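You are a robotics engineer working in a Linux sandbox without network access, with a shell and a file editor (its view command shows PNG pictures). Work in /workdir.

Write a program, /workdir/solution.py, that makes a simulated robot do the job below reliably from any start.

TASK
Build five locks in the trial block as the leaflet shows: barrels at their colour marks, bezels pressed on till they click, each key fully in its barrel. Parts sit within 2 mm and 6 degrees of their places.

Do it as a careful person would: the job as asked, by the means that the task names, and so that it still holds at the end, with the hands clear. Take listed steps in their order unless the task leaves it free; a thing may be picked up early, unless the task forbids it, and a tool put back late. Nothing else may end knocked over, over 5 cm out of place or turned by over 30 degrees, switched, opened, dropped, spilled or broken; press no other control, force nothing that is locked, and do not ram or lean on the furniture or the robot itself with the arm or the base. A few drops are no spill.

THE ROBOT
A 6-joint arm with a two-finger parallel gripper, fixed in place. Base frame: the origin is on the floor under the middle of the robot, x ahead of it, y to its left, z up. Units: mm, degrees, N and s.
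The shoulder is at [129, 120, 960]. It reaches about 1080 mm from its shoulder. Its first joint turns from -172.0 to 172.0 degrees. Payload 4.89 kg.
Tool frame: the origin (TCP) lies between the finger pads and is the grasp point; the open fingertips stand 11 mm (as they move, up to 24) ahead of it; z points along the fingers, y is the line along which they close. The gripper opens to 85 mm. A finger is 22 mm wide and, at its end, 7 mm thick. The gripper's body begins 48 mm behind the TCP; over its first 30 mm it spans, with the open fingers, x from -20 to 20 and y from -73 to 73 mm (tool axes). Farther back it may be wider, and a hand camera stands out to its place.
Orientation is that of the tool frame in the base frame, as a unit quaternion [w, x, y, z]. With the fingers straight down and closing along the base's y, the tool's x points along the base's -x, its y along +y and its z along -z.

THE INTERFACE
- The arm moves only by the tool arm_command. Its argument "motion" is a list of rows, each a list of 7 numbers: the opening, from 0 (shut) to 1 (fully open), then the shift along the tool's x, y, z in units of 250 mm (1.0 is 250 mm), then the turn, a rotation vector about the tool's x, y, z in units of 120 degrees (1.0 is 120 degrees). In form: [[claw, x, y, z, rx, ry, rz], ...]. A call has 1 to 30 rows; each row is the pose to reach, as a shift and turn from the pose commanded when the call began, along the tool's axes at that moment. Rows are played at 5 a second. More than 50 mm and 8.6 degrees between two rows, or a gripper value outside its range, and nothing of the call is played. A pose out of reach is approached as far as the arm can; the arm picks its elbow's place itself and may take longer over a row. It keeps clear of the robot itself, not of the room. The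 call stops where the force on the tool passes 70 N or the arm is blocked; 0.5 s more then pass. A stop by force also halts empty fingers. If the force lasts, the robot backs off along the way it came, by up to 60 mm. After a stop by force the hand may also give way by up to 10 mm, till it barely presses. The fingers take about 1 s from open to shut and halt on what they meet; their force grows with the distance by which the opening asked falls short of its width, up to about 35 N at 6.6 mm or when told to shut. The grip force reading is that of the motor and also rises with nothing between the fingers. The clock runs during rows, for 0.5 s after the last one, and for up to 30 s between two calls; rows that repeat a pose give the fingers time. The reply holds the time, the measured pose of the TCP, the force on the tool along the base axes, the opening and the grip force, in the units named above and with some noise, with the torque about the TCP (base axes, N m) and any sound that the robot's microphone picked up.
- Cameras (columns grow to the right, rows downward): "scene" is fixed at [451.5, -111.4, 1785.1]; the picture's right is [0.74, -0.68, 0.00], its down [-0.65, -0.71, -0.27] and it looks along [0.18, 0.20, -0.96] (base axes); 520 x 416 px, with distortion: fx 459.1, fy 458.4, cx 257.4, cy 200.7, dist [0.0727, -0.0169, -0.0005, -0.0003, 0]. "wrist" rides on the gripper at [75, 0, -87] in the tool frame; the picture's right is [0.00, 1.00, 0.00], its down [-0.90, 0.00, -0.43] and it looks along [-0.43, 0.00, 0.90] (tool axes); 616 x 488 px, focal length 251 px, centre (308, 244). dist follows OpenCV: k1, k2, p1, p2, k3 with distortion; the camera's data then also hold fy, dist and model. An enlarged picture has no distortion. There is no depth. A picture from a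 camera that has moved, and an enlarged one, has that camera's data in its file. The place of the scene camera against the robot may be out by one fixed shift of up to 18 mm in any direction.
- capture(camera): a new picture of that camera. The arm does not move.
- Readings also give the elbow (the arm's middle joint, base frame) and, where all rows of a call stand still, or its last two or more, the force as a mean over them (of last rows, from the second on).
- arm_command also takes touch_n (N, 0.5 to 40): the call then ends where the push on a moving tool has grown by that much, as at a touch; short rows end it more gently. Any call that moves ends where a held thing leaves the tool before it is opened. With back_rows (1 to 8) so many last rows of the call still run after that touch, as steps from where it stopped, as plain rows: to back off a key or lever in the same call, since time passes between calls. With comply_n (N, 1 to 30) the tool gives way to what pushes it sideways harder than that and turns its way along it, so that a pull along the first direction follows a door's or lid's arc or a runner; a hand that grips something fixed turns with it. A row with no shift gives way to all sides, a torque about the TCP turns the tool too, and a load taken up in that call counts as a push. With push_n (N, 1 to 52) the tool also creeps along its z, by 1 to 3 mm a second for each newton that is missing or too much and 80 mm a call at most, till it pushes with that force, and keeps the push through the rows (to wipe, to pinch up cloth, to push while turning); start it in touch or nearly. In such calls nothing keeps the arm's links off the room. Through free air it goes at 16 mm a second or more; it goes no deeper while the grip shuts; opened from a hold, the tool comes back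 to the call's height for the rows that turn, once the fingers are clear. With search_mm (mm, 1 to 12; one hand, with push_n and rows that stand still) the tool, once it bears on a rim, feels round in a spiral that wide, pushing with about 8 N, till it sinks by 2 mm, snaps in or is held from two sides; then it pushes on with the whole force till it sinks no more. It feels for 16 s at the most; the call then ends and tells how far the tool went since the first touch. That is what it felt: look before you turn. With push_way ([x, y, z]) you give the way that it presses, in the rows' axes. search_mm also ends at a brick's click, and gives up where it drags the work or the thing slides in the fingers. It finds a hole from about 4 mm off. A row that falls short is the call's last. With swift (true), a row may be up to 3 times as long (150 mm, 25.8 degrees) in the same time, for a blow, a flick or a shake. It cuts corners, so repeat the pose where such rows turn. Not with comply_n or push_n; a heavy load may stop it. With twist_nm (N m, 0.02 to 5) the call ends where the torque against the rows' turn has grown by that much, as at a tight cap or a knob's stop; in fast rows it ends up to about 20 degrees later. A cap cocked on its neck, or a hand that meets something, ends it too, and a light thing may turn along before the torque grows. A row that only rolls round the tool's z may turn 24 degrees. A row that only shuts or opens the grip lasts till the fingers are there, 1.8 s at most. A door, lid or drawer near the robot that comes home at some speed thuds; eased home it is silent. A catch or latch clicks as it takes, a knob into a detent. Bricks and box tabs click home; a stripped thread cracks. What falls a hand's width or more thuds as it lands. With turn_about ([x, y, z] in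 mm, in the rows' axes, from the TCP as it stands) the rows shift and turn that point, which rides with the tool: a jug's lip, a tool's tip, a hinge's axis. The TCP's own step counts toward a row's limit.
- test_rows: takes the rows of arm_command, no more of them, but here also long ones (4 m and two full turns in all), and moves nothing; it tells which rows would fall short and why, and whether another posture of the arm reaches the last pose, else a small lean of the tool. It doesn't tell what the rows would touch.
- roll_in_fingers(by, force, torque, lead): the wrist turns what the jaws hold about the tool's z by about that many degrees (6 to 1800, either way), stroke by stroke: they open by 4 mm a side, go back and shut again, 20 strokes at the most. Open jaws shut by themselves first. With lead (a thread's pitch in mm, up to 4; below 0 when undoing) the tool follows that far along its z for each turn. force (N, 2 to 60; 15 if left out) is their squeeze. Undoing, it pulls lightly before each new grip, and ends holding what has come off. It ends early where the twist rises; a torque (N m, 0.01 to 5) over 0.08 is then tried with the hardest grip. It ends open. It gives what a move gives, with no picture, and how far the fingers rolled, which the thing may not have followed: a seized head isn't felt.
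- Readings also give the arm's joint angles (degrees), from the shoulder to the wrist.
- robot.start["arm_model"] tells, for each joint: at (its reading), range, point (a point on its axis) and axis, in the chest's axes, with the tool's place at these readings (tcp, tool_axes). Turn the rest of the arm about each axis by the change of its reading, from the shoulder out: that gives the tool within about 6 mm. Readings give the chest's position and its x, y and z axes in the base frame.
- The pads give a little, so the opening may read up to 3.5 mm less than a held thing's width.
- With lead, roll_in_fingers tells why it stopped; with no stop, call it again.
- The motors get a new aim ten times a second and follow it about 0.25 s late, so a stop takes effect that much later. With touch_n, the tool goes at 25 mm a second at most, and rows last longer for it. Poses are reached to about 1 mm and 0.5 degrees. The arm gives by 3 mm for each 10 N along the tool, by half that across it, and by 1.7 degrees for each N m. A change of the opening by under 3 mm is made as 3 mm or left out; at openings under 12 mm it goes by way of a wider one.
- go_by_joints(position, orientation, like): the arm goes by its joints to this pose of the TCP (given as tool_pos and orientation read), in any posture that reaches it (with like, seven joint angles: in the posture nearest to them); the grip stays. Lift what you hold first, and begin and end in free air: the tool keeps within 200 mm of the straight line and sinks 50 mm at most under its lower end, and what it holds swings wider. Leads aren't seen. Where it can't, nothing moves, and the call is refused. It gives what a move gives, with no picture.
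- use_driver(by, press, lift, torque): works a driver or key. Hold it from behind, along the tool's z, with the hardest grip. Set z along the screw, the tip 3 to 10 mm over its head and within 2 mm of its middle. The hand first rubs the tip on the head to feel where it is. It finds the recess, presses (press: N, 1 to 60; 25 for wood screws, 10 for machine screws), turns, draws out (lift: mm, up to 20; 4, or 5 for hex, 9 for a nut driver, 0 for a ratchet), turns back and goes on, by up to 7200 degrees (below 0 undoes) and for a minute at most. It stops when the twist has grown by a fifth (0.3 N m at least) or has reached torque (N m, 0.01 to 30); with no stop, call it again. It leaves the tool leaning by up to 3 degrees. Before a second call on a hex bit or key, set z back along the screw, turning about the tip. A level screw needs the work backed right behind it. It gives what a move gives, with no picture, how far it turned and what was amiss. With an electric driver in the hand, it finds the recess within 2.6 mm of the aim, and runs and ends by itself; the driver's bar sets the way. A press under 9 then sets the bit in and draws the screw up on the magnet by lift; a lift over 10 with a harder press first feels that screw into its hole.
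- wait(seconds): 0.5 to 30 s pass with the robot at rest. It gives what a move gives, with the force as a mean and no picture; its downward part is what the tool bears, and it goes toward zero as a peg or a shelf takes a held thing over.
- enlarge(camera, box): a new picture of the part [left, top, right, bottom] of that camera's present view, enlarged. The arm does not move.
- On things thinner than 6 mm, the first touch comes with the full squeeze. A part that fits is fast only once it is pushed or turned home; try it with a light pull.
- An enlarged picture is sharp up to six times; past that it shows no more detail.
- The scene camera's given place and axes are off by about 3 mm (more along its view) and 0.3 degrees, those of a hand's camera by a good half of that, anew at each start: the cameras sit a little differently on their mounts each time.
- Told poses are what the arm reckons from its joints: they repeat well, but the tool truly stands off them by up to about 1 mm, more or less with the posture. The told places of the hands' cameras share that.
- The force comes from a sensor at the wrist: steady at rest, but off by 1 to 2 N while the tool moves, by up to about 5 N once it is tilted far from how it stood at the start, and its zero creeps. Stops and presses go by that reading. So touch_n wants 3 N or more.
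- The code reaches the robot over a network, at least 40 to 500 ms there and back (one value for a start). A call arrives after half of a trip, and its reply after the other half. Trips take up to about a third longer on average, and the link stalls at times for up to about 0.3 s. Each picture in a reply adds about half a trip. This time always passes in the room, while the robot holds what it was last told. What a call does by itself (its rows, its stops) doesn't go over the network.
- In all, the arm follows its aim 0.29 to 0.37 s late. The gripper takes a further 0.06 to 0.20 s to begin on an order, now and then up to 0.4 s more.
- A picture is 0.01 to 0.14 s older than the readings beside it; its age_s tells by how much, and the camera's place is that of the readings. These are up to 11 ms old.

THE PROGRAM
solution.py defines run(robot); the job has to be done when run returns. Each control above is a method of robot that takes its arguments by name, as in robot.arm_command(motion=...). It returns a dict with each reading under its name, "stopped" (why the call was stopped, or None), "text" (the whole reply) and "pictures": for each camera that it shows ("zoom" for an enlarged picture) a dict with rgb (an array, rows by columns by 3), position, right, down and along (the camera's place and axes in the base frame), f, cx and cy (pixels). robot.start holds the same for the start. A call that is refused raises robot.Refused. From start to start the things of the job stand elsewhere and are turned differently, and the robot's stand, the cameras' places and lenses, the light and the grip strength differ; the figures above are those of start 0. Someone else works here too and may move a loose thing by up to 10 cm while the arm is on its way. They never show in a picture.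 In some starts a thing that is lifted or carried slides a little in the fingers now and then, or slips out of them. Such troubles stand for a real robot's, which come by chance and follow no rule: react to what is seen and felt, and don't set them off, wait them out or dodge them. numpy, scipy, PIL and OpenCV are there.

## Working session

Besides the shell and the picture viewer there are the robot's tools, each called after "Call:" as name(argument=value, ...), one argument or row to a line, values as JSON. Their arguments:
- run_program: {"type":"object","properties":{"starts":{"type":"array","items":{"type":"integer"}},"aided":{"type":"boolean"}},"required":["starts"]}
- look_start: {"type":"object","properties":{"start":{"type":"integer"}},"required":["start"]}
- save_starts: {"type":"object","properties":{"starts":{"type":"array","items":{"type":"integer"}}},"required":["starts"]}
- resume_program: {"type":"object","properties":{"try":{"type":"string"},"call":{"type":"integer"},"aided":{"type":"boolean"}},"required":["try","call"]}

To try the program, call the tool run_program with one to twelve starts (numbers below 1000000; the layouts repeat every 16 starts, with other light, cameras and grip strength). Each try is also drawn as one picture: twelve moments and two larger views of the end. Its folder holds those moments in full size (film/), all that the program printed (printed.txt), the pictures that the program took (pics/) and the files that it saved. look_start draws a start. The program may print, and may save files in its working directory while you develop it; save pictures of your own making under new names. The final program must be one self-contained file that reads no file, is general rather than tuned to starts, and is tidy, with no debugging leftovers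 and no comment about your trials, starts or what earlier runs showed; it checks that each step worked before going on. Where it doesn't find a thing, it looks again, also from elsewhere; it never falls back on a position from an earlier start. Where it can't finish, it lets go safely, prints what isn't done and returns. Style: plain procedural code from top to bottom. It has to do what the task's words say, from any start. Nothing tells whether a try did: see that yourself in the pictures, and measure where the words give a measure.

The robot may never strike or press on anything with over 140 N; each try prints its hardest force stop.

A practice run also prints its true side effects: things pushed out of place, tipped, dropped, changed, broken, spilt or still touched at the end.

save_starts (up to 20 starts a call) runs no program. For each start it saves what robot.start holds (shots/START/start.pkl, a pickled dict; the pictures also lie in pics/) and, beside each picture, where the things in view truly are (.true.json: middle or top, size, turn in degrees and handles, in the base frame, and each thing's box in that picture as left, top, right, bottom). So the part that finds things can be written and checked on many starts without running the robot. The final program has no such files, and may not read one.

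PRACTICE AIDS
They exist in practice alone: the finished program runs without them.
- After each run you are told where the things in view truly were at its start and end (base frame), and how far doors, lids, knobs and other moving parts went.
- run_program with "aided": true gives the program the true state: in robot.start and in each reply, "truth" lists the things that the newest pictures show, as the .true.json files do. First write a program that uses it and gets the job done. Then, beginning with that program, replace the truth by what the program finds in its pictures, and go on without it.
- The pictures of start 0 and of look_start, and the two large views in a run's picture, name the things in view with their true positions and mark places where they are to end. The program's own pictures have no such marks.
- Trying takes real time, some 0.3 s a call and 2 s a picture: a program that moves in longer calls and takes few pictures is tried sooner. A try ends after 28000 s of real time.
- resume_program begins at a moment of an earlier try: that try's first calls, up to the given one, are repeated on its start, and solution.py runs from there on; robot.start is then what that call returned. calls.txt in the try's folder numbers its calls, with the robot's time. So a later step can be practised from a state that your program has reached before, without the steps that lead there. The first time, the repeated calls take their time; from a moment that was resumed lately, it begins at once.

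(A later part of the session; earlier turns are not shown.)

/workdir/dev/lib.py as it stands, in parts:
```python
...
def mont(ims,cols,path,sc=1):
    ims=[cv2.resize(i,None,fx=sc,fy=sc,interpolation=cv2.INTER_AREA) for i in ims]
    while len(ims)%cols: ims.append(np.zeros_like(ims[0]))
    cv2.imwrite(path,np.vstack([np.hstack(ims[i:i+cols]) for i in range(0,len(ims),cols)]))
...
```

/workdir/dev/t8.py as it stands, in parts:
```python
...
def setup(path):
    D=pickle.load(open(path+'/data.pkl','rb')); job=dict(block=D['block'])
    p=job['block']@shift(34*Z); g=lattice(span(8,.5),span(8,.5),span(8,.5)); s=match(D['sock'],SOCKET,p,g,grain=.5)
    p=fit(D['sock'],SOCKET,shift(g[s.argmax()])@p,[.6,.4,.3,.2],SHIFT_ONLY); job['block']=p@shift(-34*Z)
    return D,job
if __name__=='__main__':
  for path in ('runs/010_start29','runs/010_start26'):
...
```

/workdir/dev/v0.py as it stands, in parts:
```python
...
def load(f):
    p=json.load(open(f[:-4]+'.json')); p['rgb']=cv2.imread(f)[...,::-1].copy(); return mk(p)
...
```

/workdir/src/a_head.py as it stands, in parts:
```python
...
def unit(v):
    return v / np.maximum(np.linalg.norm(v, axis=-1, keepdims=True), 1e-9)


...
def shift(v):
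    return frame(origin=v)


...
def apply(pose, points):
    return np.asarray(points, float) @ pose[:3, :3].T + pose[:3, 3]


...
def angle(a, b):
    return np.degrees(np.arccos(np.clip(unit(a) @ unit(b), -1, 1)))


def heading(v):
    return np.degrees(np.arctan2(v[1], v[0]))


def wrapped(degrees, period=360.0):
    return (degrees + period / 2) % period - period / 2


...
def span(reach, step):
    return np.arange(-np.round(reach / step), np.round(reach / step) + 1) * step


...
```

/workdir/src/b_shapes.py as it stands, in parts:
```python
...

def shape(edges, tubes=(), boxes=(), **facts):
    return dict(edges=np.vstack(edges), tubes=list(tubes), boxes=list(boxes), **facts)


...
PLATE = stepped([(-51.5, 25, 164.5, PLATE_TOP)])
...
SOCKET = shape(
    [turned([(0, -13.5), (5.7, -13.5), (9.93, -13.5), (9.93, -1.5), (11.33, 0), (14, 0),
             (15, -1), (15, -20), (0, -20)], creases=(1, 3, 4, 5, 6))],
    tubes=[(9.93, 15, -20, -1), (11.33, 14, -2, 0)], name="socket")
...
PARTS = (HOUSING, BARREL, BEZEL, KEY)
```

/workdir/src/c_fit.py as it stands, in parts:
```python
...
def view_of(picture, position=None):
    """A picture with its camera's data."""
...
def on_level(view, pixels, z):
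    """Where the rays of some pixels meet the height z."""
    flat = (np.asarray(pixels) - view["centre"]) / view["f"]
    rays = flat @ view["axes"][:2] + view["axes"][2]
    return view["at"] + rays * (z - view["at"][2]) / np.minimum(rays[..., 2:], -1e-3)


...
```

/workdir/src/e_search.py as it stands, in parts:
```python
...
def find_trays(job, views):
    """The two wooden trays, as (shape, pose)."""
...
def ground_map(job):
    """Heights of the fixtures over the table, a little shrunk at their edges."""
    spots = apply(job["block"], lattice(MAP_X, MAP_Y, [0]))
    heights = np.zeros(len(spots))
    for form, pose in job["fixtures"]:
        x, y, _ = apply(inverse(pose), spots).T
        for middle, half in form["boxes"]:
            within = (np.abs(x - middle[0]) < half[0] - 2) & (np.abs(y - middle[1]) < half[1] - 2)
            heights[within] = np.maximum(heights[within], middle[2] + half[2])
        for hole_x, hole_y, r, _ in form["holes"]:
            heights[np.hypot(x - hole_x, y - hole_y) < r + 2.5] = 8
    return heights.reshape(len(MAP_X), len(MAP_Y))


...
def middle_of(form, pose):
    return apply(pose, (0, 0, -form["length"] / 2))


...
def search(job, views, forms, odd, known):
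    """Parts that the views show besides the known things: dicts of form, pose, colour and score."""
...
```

View /workdir/pics/a.png

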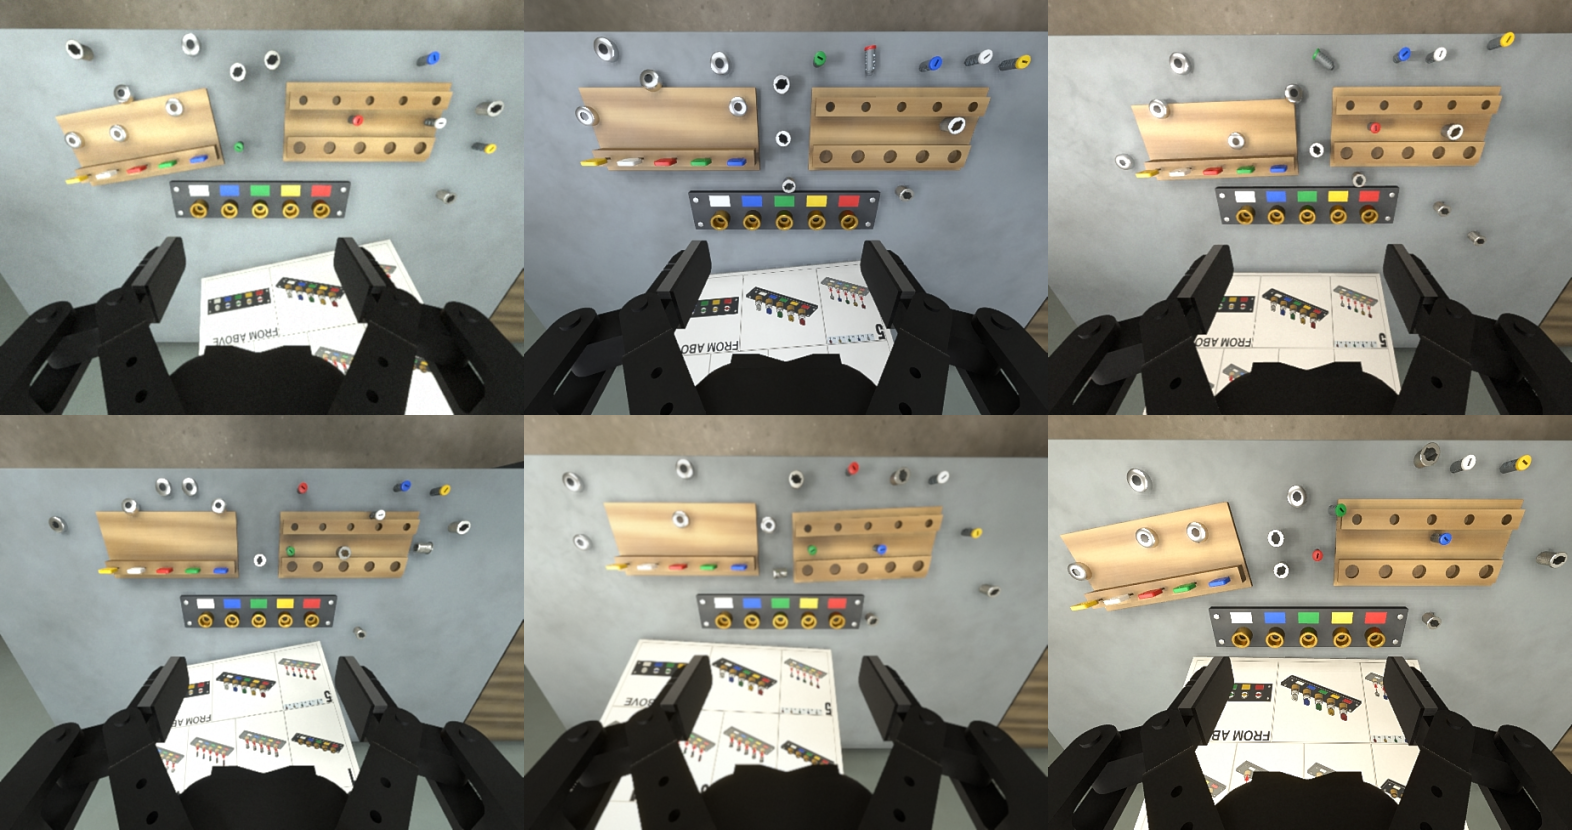

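```bash
cd /workdir && cat > dev/t11.py <<'E'
exec(open('dev/t8.py').read().split("if __name__")[0])
from scipy.optimize import least_squares
# hand-read points in the 0.85-scale montage
for path,off,BL,BR,L,R in (('runs/010_start29',(524,415),(638,640),(832,649),(603,700),(841,765)),('runs/010_start17',(0,0),(201,278),(390,240),(199,350),(412,280))):
    D,job=setup(path); v=D['high']; v['at']=apply(v['tool'],D['cam'])
    q=(np.array([BL,BR,L,R])-off)/0.85
    b=on_level(v,q[:2],740.); print(b-job['block'][:3,3],np.linalg.norm(b[1]-b[0]))
    ey=unit(b[1]-b[0]); ex=np.cross(ey,Z)
    for k in (0,1):
        ray=on_level(v,q[2+k],740.)-v['at']; t=((b[k]-v['at'])@ey)/(ray@ey); p=v['at']+t*ray-b[k]; print('  lean',np.degrees(np.arctan2(p@ex,p[2])),np.linalg.norm(p))
st=pickle.load(open('shots/6/start.pkl','rb')); p=st['pictures']['scene']; print({k:v for k,v in p.items() if k!='rgb'})
v=view_of(p); q=(np.array([(1057,428),(1192,501),(1086,341),(1229,405)])-(832,333))/0.8
K=np.array([[p['f'],0,p['cx']],[0,p['f'],p['cy']],[0,0,1]]); q=cv2.undistortPoints(q[:,None],K,np.array(p['dist']),P=K)[:,0]
b=on_level(v,q[:2],740.); print(b,np.linalg.norm(b[1]-b[0])); ey=unit(b[0]-b[1]); ex=np.cross(ey,Z)
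for k in (0,1):
    ray=on_level(v,q[2+k],740.)-v['at']; t=((b[k]-v['at'])@ey)/(ray@ey); p=v['at']+t*ray-b[k]; print('  lean',np.degrees(np.arctan2(p@ex,p[2])),np.linalg.norm(p))
E
python dev/t11.py
```

```text
[[  60.19 -317.99   -0.16]
 [  84.76  114.98   -0.16]] 433.6654256319279
  lean 23.76401418297054 133.75168054212202
  lean 36.05234824212683 219.60342236317007
[[ 192.78 -138.18    0.5 ]
 [  85.96  276.79    0.5 ]] 428.49936464768865
  lean 31.2843033751791 141.14847149096025
  lean 27.347050523339192 85.73340308356343
{'position': array([ 404.8, -287.2, 2082.1]), 'right': array([ 0.55, -0.83,  0.  ]), 'down': array([-0.79, -0.53, -0.31]), 'along': array([ 0.26,  0.17, -0.95]), 'f': 568.8, 'cx': 257.4, 'cy': 200.7, 'fy': 567.9, 'dist': array([ 0.07, -0.02, -0.  , -0.  ,  0.  ]), 'model': 'radial', 'age_s': 0.094}
[[ 989.5    25.98  740.  ]
 [1010.1  -452.42  740.  ]] 478.84647267433945
  lean 23.60614320704515 323.22732180016817
  lean 120.07831532844513 705.9992751058742
```

```bash
cd /workdir
cat shots/0/pics/000_scene.true.json | head -c 900; echo; cat > dev/t12.py <<'E'
exec(open('dev/t8.py').read().split("if __name__")[0])
def truth(s):
    T={}
    for f in glob.glob(f'shots/{s%16}/pics/*.true.json'):
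        for t in json.load(open(f))['things'] if isinstance(json.load(open(f)),dict) else json.load(open(f)):
            T[json.dumps([t.get('name'),t.get('middle',t.get('top'))])]=t
    return list(T.values())
if __name__=='__main__':
  for s in map(int,sys.argv[1:]):
    path=glob.glob(f'runs/0[01][09]_start{s}')[0]
    D,job=setup(path); V=D['survey']; t=time.time()
    job['fixtures']=[(PLATE,job['block'])]+find_trays(job,V); job['ground']=ground_map(job)
    print(s,[(len(f['boxes']),p[:3,3]) for f,p in job['fixtures']],time.time()-t)
    known=[(SOCKET,job['block']@shift((0,y,34))) for y in span(112,56)]
    P=search(job,V,PARTS,False,known); print('upright',time.time()-t)
    known+=[(p['form'],p['pose']) for p in P]
    missing=[f for f in PARTS if sum(p['form'] is f for p in P)<5]
    if missing: P+=search(job,V,missing,True,known); print('odd',time.time()-t)
    for p in sorted(P,key=lambda p:p['form']['name']):
        print(f"  {p['form']['name']:8}{p['colour']:7}{p['score']:.2f}",middle_of(p['form'],p['pose']),'tilt %.0f yaw %.0f'%(angle(p['pose'][:3,2],Z),heading(p['pose'][:3,0])))
E
python dev/t12.py 26
```

```text
{"time_s": 0.0, "things": [{"name": "lock housing", "centre": [723.0, -56.0, 750.0], "size": [23.0, 23.0, 24.0], "yaw": -171.0, "tilt": 86, "foot_top_z": [734.0, 766.0], "box": [327, 225, 341, 238]}, {"name": "red barrel", "centre": [579.0, 40.0, 756.0], "size": [15.0, 15.0, 33.0], "yaw": 59.0, "tilt": 0, "foot_top_z": [740.0, 773.0], "box": [255, 238, 262, 247]}, {"name": "lock housing", "centre": [753.0, 167.0, 752.0], "size": [23.0, 23.0, 24.0], "yaw": 24.0, "tilt": 0, "foot_top_z": [740.0, 764.0], "box": [272, 149, 281, 161]}, {"name": "yellow barrel", "centre": [694.0, 264.0, 756.0], "size": [15.0, 15.0, 33.0], "yaw": 95.0, "tilt": 0, "foot_top_z":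 [740.0, 773.0], "box": [227, 138, 234, 147]}, {"name": "lock housing", "centre": [551.0, 124.0, 752.0], "size": [23.0, 23.0, 24.0], "yaw": -27.0, "tilt": 0, "foot_top_z": [740.0, 764.0], "box": [220, 219, 230, 229]}, {"name": "green barre
26 [(1, array([914.53,  -9.67, 739.41])), (3, array([769.24, 154.29, 739.81])), (2, array([ 769.37, -175.74,  739.74]))] 2.329596519470215Traceback (most recent call last):
  File "/workdir/dev/t12.py", line 15, in <module>
    P=search(job,V,PARTS,False,known); print('upright',time.time()-t)
  File "<string>", line 744, in search
ValueError: operands could not be broadcast together with shapes (1233,13) (434,13) 
```

```bash
cd /workdir && python - <<'E'
s=open('src/b_shapes.py').read()
s=s.replace('''def shape(edges, tubes=(), boxes=(), **facts):
    return dict(edges=np.vstack(edges), tubes=list(tubes), boxes=list(boxes), **facts)''','''def shape(edges, tubes=(), boxes=(), name="", **facts):
    return dict(name=name, edges=np.vstack(edges), tubes=list(tubes), boxes=list(boxes), **facts)''')
open('src/b_shapes.py','w').write(s)
s=open('dev/t12.py').read()
a=s.index('def truth'); b=s.index("if __name__=='__main__':\n  for s")
s=s[:a]+'''def truth(s):
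    T={}
    for f in glob.glob(f'shots/{s%16}/pics/*.true.json'):
        for t in json.load(open(f))['things']: T[json.dumps([t['name'],t['centre']])]=t
    return list(T.values())
def report(s,P):
    T=truth(s); used=set()
    for p in sorted(P,key=lambda p:p['form']['name']):
        m=middle_of(p['form'],p['pose']); k=min(range(len(T)),key=lambda k:np.linalg.norm(m-T[k]['centre'])); t=T[k]; e=m-t['centre']
        ok=np.linalg.norm(e)<12
        if ok: used.add(k)
        print(f"  {p['form']['name']:8}{p['colour']:7}{p['score']:.2f}",m.round(0),'tilt %.0f yaw %.0f'%(angle(p['pose'][:3,2],Z),heading(p['pose'][:3,0])),('| %s'%t['name'],e.round(1),t.get('tilt'),round(wrapped(heading(p['pose'][:3,0])-t['yaw'],180))) if ok else '')
    for k,t in enumerate(T):
        if k not in used: print('  MISSED',t['name'],t['centre'],t.get('tilt'))
'''+s[b:s.index("    for p in sorted(P")]+"    report(s,P)\n"
open('dev/t12.py','w').write(s)
E
python dev/t12.py 26
```

```text
26 [(1, array([914.53,  -9.67, 739.41])), (3, array([769.24, 154.29, 739.81])), (2, array([ 769.37, -175.74,  739.74]))] 2.200153112411499
upright 8.85260820388794
odd 61.68610334396362
  barrel  red    0.85 [676.  63. 757.] tilt 0 yaw 50 ('| red barrel', array([-0.9, -0.3,  0.9]), 0, -4)
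  barrel  green  0.84 [773.  47. 765.] tilt 1 yaw 45 ('| green barrel', array([-0.5, -0.6,  0.8]), 0, 2)
  barrel  blue   0.78 [673. 229. 757.] tilt 0 yaw 72 ('| blue barrel', array([-0.6, -1.1,  0.8]), 0, 1)
  barrel  white  0.69 [716. 194. 765.] tilt 0 yaw 97 ('| white barrel', array([-0.1, -0.4,  0.9]), 0, -1)
  barrel  yellow 0.69 [679. 294. 757.] tilt 1 yaw 144 ('| yellow barrel', array([-0.6, -0.6,  0.5]), 0, -9)
  bezel   grey   0.61 [ 731. -378.  745.] tilt 2 yaw -20 
  bezel   grey   0.59 [700. -79. 751.] tilt 5 yaw 2 ('| chrome bezel', array([-2.8,  0. ,  1.3]), 24, -60)
  bezel   grey   0.59 [ 700. -236.  752.] tilt 2 yaw -8 
  bezel   grey   0.56 [ 673. -128.  744.] tilt 1 yaw -9 ('| chrome bezel', array([-0.2, -1.4, -1.5]), 0, -4)
  bezel   grey   0.55 [ 672. -172.  744.] tilt 5 yaw -13 ('| chrome bezel', array([-0.5, -0.2, -1. ]), 0, -19)
  housing grey   0.74 [735. 354. 753.] tilt 1 yaw -65 ('| lock housing', array([-1.2, -0.7,  0.6]), 0, 0)
  housing grey   0.62 [778. 147. 758.] tilt 5 yaw 59 ('| lock housing', array([ 0.4, -1.1, -1.5]), 0, 0)
  housing grey   0.57 [792.  -8. 751.] tilt 1 yaw -7 ('| lock housing', array([-0.4, -0.7, -1.2]), 0, 0)
  housing grey   0.70 [872. -98. 766.] tilt 107 yaw -90 
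  housing grey   0.70 [ 715. -202.  760.] tilt 109 yaw -87 
  housing grey   0.67 [ 872. -131.  767.] tilt 106 yaw -92 
  housing grey   0.67 [ 715. -159.  761.] tilt 110 yaw -95 
  housing grey   0.66 [ 851. -160.  761.] tilt 72 yaw 49 
  housing grey   0.65 [870.  98. 771.] tilt 105 yaw -87 
  housing grey   0.63 [ 716. -108.  757.] tilt 109 yaw -91 
  housing grey   0.62 [851.  -3. 760.] tilt 70 yaw 84 
  housing grey   0.62 [874. -57. 766.] tilt 108 yaw -0 
  housing grey   0.58 [694. 137. 754.] tilt 71 yaw 0 
  housing grey   0.58 [851. 131. 761.] tilt 71 yaw 98 
  housing grey   0.57 [694. 117. 754.] tilt 70 yaw -0 
  housing grey   0.56 [695. 217. 753.] tilt 70 yaw 1 
  housing grey   0.55 [695.  90. 752.] tilt 71 yaw 0 
  housing grey   0.54 [695. 245. 752.] tilt 71 yaw -0 
  housing grey   0.50 [ 851. -138.  754.] tilt 74 yaw 1 
  housing grey   0.48 [872.  49. 767.] tilt 99 yaw -99 
  housing grey   0.43 [851. -54. 753.] tilt 73 yaw 0 
  housing grey   0.43 [ 631. -329.  751.] tilt 88 yaw -2 
  housing grey   0.42 [ 631. -301.  751.] tilt 88 yaw 2 
  housing grey   0.41 [ 632. -149.  750.] tilt 84 yaw 89 
  housing grey   0.38 [ 631. -272.  752.] tilt 88 yaw -28 
  housing grey   0.37 [631. 123. 751.] tilt 88 yaw -1 
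  housing grey   0.37 [631. -27. 750.] tilt 89 yaw -5 
  housing grey   0.36 [ 631. -226.  751.] tilt 88 yaw 4 
  housing grey   0.35 [631. -88. 751.] tilt 88 yaw 3 
  housing grey   0.34 [631. -59. 751.] tilt 89 yaw 25 
  housing grey   0.33 [632. 150. 749.] tilt 84 yaw 1 
  key     blue   0.68 [805. -76. 776.] tilt 2 yaw 90 
  key     white  0.61 [ 804. -226.  777.] tilt 2 yaw 90 
  key     yellow 0.57 [ 805. -276.  776.] tilt 2 yaw 90 ('| yellow trial key', array([-0.4, -0.2,  0.2]), 2, 0)
  key     red    0.42 [ 805. -177.  776.] tilt 0 yaw 92 ('| red trial key', array([-0.3, -0.9, -0.3]), 2, 2)
  key     white  0.30 [725. 283. 767.] tilt 2 yaw -2 
  MISSED lock housing [772.0, 303.0, 750.0] 86
  MISSED lock housing [953.0, 217.0, 752.0] 0
  MISSED green trial key [805.0, -126.0, 776.0] 2
```

```bash
cd /workdir && cat > dev/t13.py <<'E'
exec(open('dev/t12.py').read().split("if __name__=='__main__':\n  for s")[0])
D,job=setup('runs/010_start26'); V=D['survey']
mont([v['rgb'][...,::-1].copy() for v in V[:7]+V[7:][::-1]],7,'pics/a.png',0.45)
E
python dev/t13.py
```

```text
(no output)
```

View /workdir/pics/a.png

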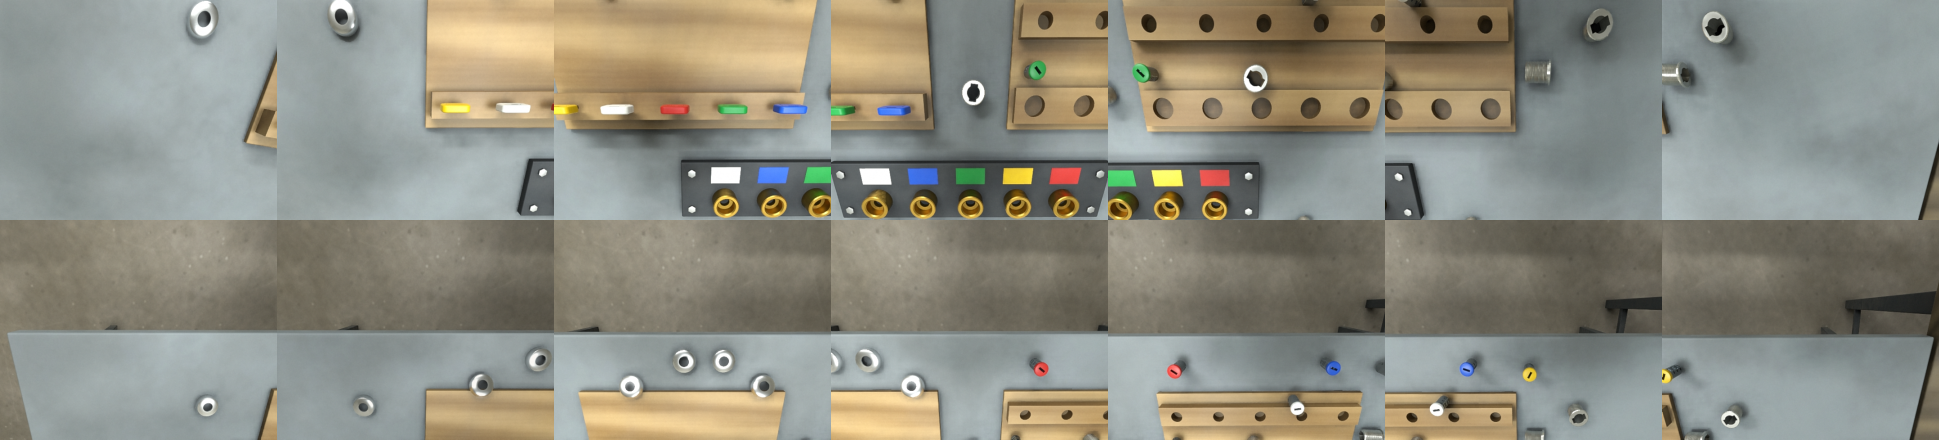

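```bash
cd /workdir && python - <<'E'
import pickle,numpy as np
for s in (0,1,5):
    st=pickle.load(open(f'shots/{s}/start.pkl','rb'))
    print([k for k in st]); print(st['arm_model']); print({k:st[k] for k in st if k not in('pictures','arm_model','text')})
for s in range(16):
    st=pickle.load(open(f'shots/{s}/start.pkl','rb')); print(s,st['tool_pos'],st['orientation'],[v for k,v in st.items() if 'joint' in k or 'chest_p' in k or 'chest p' in k])
E
grep -rn "test_rows" runs/*/calls.txt | head -3
```

```text
['stopped', 'text', 'time_s', 'tool_pos', 'orientation', 'ft_force', 'moment', 'opening', 'grip_force', 'joint angles', 'elbow', 'chest position', 'chest axes', 'pictures', 'arm_model']
{'at': [-29.87, -5.26, 0.0, 115.09, 109.81, 90.01, -29.85], 'range': [[-170.0, 170.0], [-95.0, 112.0], [0.0, 0.0], [2.0, 164.0], [-66.0, 273.0], [-170.0, 170.0], [-175.0, 175.0]], 'point': [[60.0, 0.0, 0.0], [128.7, 119.7, 0.0], [128.7, 119.7, 0.0], [29.7, 25.5, 423.2], [349.5, -158.2, 290.2], [412.7, -48.1, 290.2], [499.4, -97.9, 190.2]], 'axis': [[0.0, 0.0, 1.0], [0.498, 0.8672, 0.0], [0.0, 0.0, 0.0], [0.498, 0.8672, 0.0], [-0.498, -0.8672, 0.0], [-0.8672, 0.498, 0.0004], [-0.0004, 0.0001, -1.0]], 'slides': [False, False, False, False, False, False, False], 'tcp': [499.3, -97.8, 48.1], 'tool_axes': [[-1.0, 0.0003, 0.0004], [0.0003, 1.0, 0.0001], [-0.0004, 0.0001, -1.0]]}
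{'stopped': None, 'time_s': 0.0, 'tool_pos': [499.4, -97.7, 1008.0], 'orientation': [0.0, 0.0, 1.0, 0.0], 'ft_force': [0.0, 0.0, 0.0], 'moment': [0.0, 0.0, 0.0], 'opening': 85.1, 'grip_force': 0.0, 'joint angles': [-29.9, -5.3, 0.0, 115.1, 109.8, 90.0, -29.9], 'elbow': [30.2, 25.0, 1382.9], 'chest position': [-0.0, 0.0, 960.0], 'chest axes': [[1.0, 0.0, 0.0], [0.0, 1.0, 0.0], [0.0, 0.0, 1.0]]}
['stopped', 'text', 'time_s', 'tool_pos', 'orientation', 'ft_force', 'moment', 'opening', 'grip_force', 'joint angles', 'elbow', 'chest position', 'chest axes', 'pictures', 'arm_model']
{'at': [-72.71, 6.65, 0.0, 102.74, 109.42, 89.98, -72.74], 'range': [[-170.0, 170.0], [-95.0, 112.0], [0.0, 0.0], [2.0, 164.0], [-66.0, 273.0], [-170.0, 170.0], [-175.0, 175.0]], 'point': [[60.0, 0.0, 0.0], [191.8, 41.0, 0.0], [191.8, 41.0, 0.0], [81.3, -44.9, 422.1], [191.2, -397.9, 292.0], [312.5, -360.2, 292.0], [342.3, -455.7, 192.1]], 'axis': [[0.0, 0.0, 1.0], [0.9548, 0.2973, 0.0], [0.0, 0.0, 0.0], [0.9548, 0.2973, 0.0], [-0.9548, -0.2973, 0.0], [-0.2973, 0.9548, -0.0005], [0.0005, -0.0004, -1.0]], 'slides': [False, False, False, False, False, False, False], 'tcp': [342.3, -455.7, 50.0], 'tool_axes': [[-1.0, -0.0007, -0.0005], [-0.0007, 1.0, -0.0004], [0.0005, -0.0004, -1.0]]}
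{'stopped': None, 'time_s': 0.0, 'tool_pos': [342.5, -455.8, 1010.0], 'orientation': [0.0, 0.0, 1.0, 0.0], 'ft_force': [0.0, 0.0, 0.0], 'moment': [0.0, 0.0, 0.0], 'opening': 85.2, 'grip_force': 0.0, 'joint angles': [-72.7, 6.6, 0.0, 102.7, 109.4, 90.0, -72.7], 'elbow': [81.0, -44.9, 1382.0], 'chest position': [0.0, -0.1, 960.0], 'chest axes': [[1.0, 0.0, 0.0], [0.0, 1.0, 0.0], [0.0, 0.0, 1.0]]}
['stopped', 'text', 'time_s', 'tool_pos', 'orientation', 'ft_force', 'moment', 'opening', 'grip_force', 'joint angles', 'elbow', 'chest position', 'chest axes', 'pictures', 'arm_model']
{'at': [16.24, 13.27, 0.0, 93.8, 107.07, 90.02, 16.28], 'range': [[-170.0, 170.0], [-95.0, 112.0], [0.0, 0.0], [2.0, 164.0], [-66.0, 273.0], [-170.0, 170.0], [-175.0, 175.0]], 'point': [[60.0, 0.0, 0.0], [21.4, 132.5, 0.0], [21.4, 132.5, 0.0], [151.7, 34.0, 413.6], [511.5, 138.8, 298.5], [476.0, 260.8, 298.5], [572.0, 288.7, 198.5]], 'axis': [[0.0, 0.0, 1.0], [-0.2797, 0.9601, 0.0], [0.0, 0.0, 0.0], [-0.2797, 0.9601, 0.0], [0.2797, -0.9601, 0.0], [-0.9601, -0.2797, 0.0001], [0.0, -0.0003, -1.0]], 'slides': [False, False, False, False, False, False, False], 'tcp': [572.0, 288.7, 56.5], 'tool_axes': [[-1.0, 0.0006, 0.0], [0.0006, 1.0, -0.0003], [0.0, -0.0003, -1.0]]}
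{'stopped': None, 'time_s': 0.0, 'tool_pos': [572.1, 288.4, 1016.4], 'orientation': [0.0, 0.0, 1.0, 0.0], 'ft_force': [0.0, 0.0, 0.0], 'moment': [0.0, 0.0, 0.0], 'opening': 85.1, 'grip_force': 0.3, 'joint angles': [16.2, 13.3, 0.0, 93.8, 107.1, 90.0, 16.3], 'elbow': [152.2, 34.0, 1374.1], 'chest position': [0.0, 0.0, 960.0], 'chest axes': [[1.0, -0.0002, 0.0], [0.0002, 1.0, 0.0], [0.0, 0.0, 1.0]]}
0 [499.4, -97.7, 1008.0] [0.0, 0.0, 1.0, 0.0] [[-29.9, -5.3, 0.0, 115.1, 109.8, 90.0, -29.9], [-0.0, 0.0, 960.0]]
1 [342.5, -455.8, 1010.0] [0.0, 0.0, 1.0, 0.0] [[-72.7, 6.6, 0.0, 102.7, 109.4, 90.0, -72.7], [0.0, -0.1, 960.0]]
2 [250.0, -361.5, 1086.7] [0.0, 0.0, 1.0, 0.0] [[-81.4, -14.1, 0.0, 110.5, 96.3, 90.0, -81.4], [0.1, 0.0, 959.9]]
3 [369.4, -456.0, 1059.0] [0.0, 0.0, 1.0, -0.001] [[-69.9, 6.8, 0.0, 95.1, 102.0, 90.0, -69.9], [-0.2, -0.0, 960.1]]
4 [616.4, -139.7, 1080.7] [0.0, 0.0, 1.0, 0.0] [[-27.6, 9.5, 0.0, 88.8, 98.3, 90.0, -27.6], [-0.1, -0.1, 959.9]]
5 [572.1, 288.4, 1016.4] [0.0, 0.0, 1.0, 0.0] [[16.2, 13.3, 0.0, 93.8, 107.1, 90.0, 16.3], [0.0, 0.0, 960.0]]
6 [436.4, -320.2, 1013.5] [0.0, 0.0, 1.0, 0.0] [[-56.1, 0.7, 0.0, 108.6, 109.3, 90.0, -56.1], [-0.0, 0.3, 960.1]]
7 [604.6, -163.2, 1036.9] [0.0, 0.0, 1.0, 0.0] [[-30.3, 9.9, 0.0, 94.8, 104.7, 90.0, -30.3], [0.2, -0.1, 960.0]]
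8 [305.2, 337.5, 1032.4] [0.001, 0.003, 1.0, 0.0] [[35.3, -11.3, 0.0, 116.5, 105.2, 90.1, 35.7], [0.1, 0.2, 960.2]]
9 [396.3, -389.3, 1061.6] [0.0, 0.0, 1.0, -0.001] [[-64.3, 1.7, 0.0, 100.2, 102.0, 90.0, -64.3], [-0.1, -0.0, 960.0]]
10 [558.3, 49.0, 1020.5] [0.0, -0.001, 1.0, 0.0] [[-9.9, 1.3, 0.0, 106.8, 108.2, 90.0, -10.0], [-0.1, 0.1, 960.1]]
11 [493.4, -276.2, 993.9] [0.0, 0.0, 1.0, 0.0] [[-47.6, 4.5, 0.0, 107.7, 112.1, 90.0, -47.6], [-0.1, -0.2, 960.0]]
12 [321.7, -518.1, 1093.1] [0.0, 0.0, 1.0, 0.0] [[-76.6, 10.1, 0.0, 86.2, 96.3, 90.0, -76.5], [0.2, -0.1, 960.0]]
13 [467.9, -229.7, 1084.6] [0.0, 0.0, 1.0, -0.001] [[-45.9, -5.3, 0.0, 103.7, 98.4, 90.1, -45.9], [0.0, -0.0, 960.1]]
14 [482.6, -176.9, 989.0] [0.0, 0.0, 1.0, 0.0] [[-39.7, -3.0, 0.0, 116.1, 113.1, 90.0, -39.7], [0.1, 0.2, 959.9]]
15 [385.8, -323.4, 988.9] [0.0, 0.0, 1.0, 0.0] [[-61.7, -2.9, 0.0, 116.0, 113.1, 90.0, -61.8], [-0.0, 0.1, 960.1]]
```

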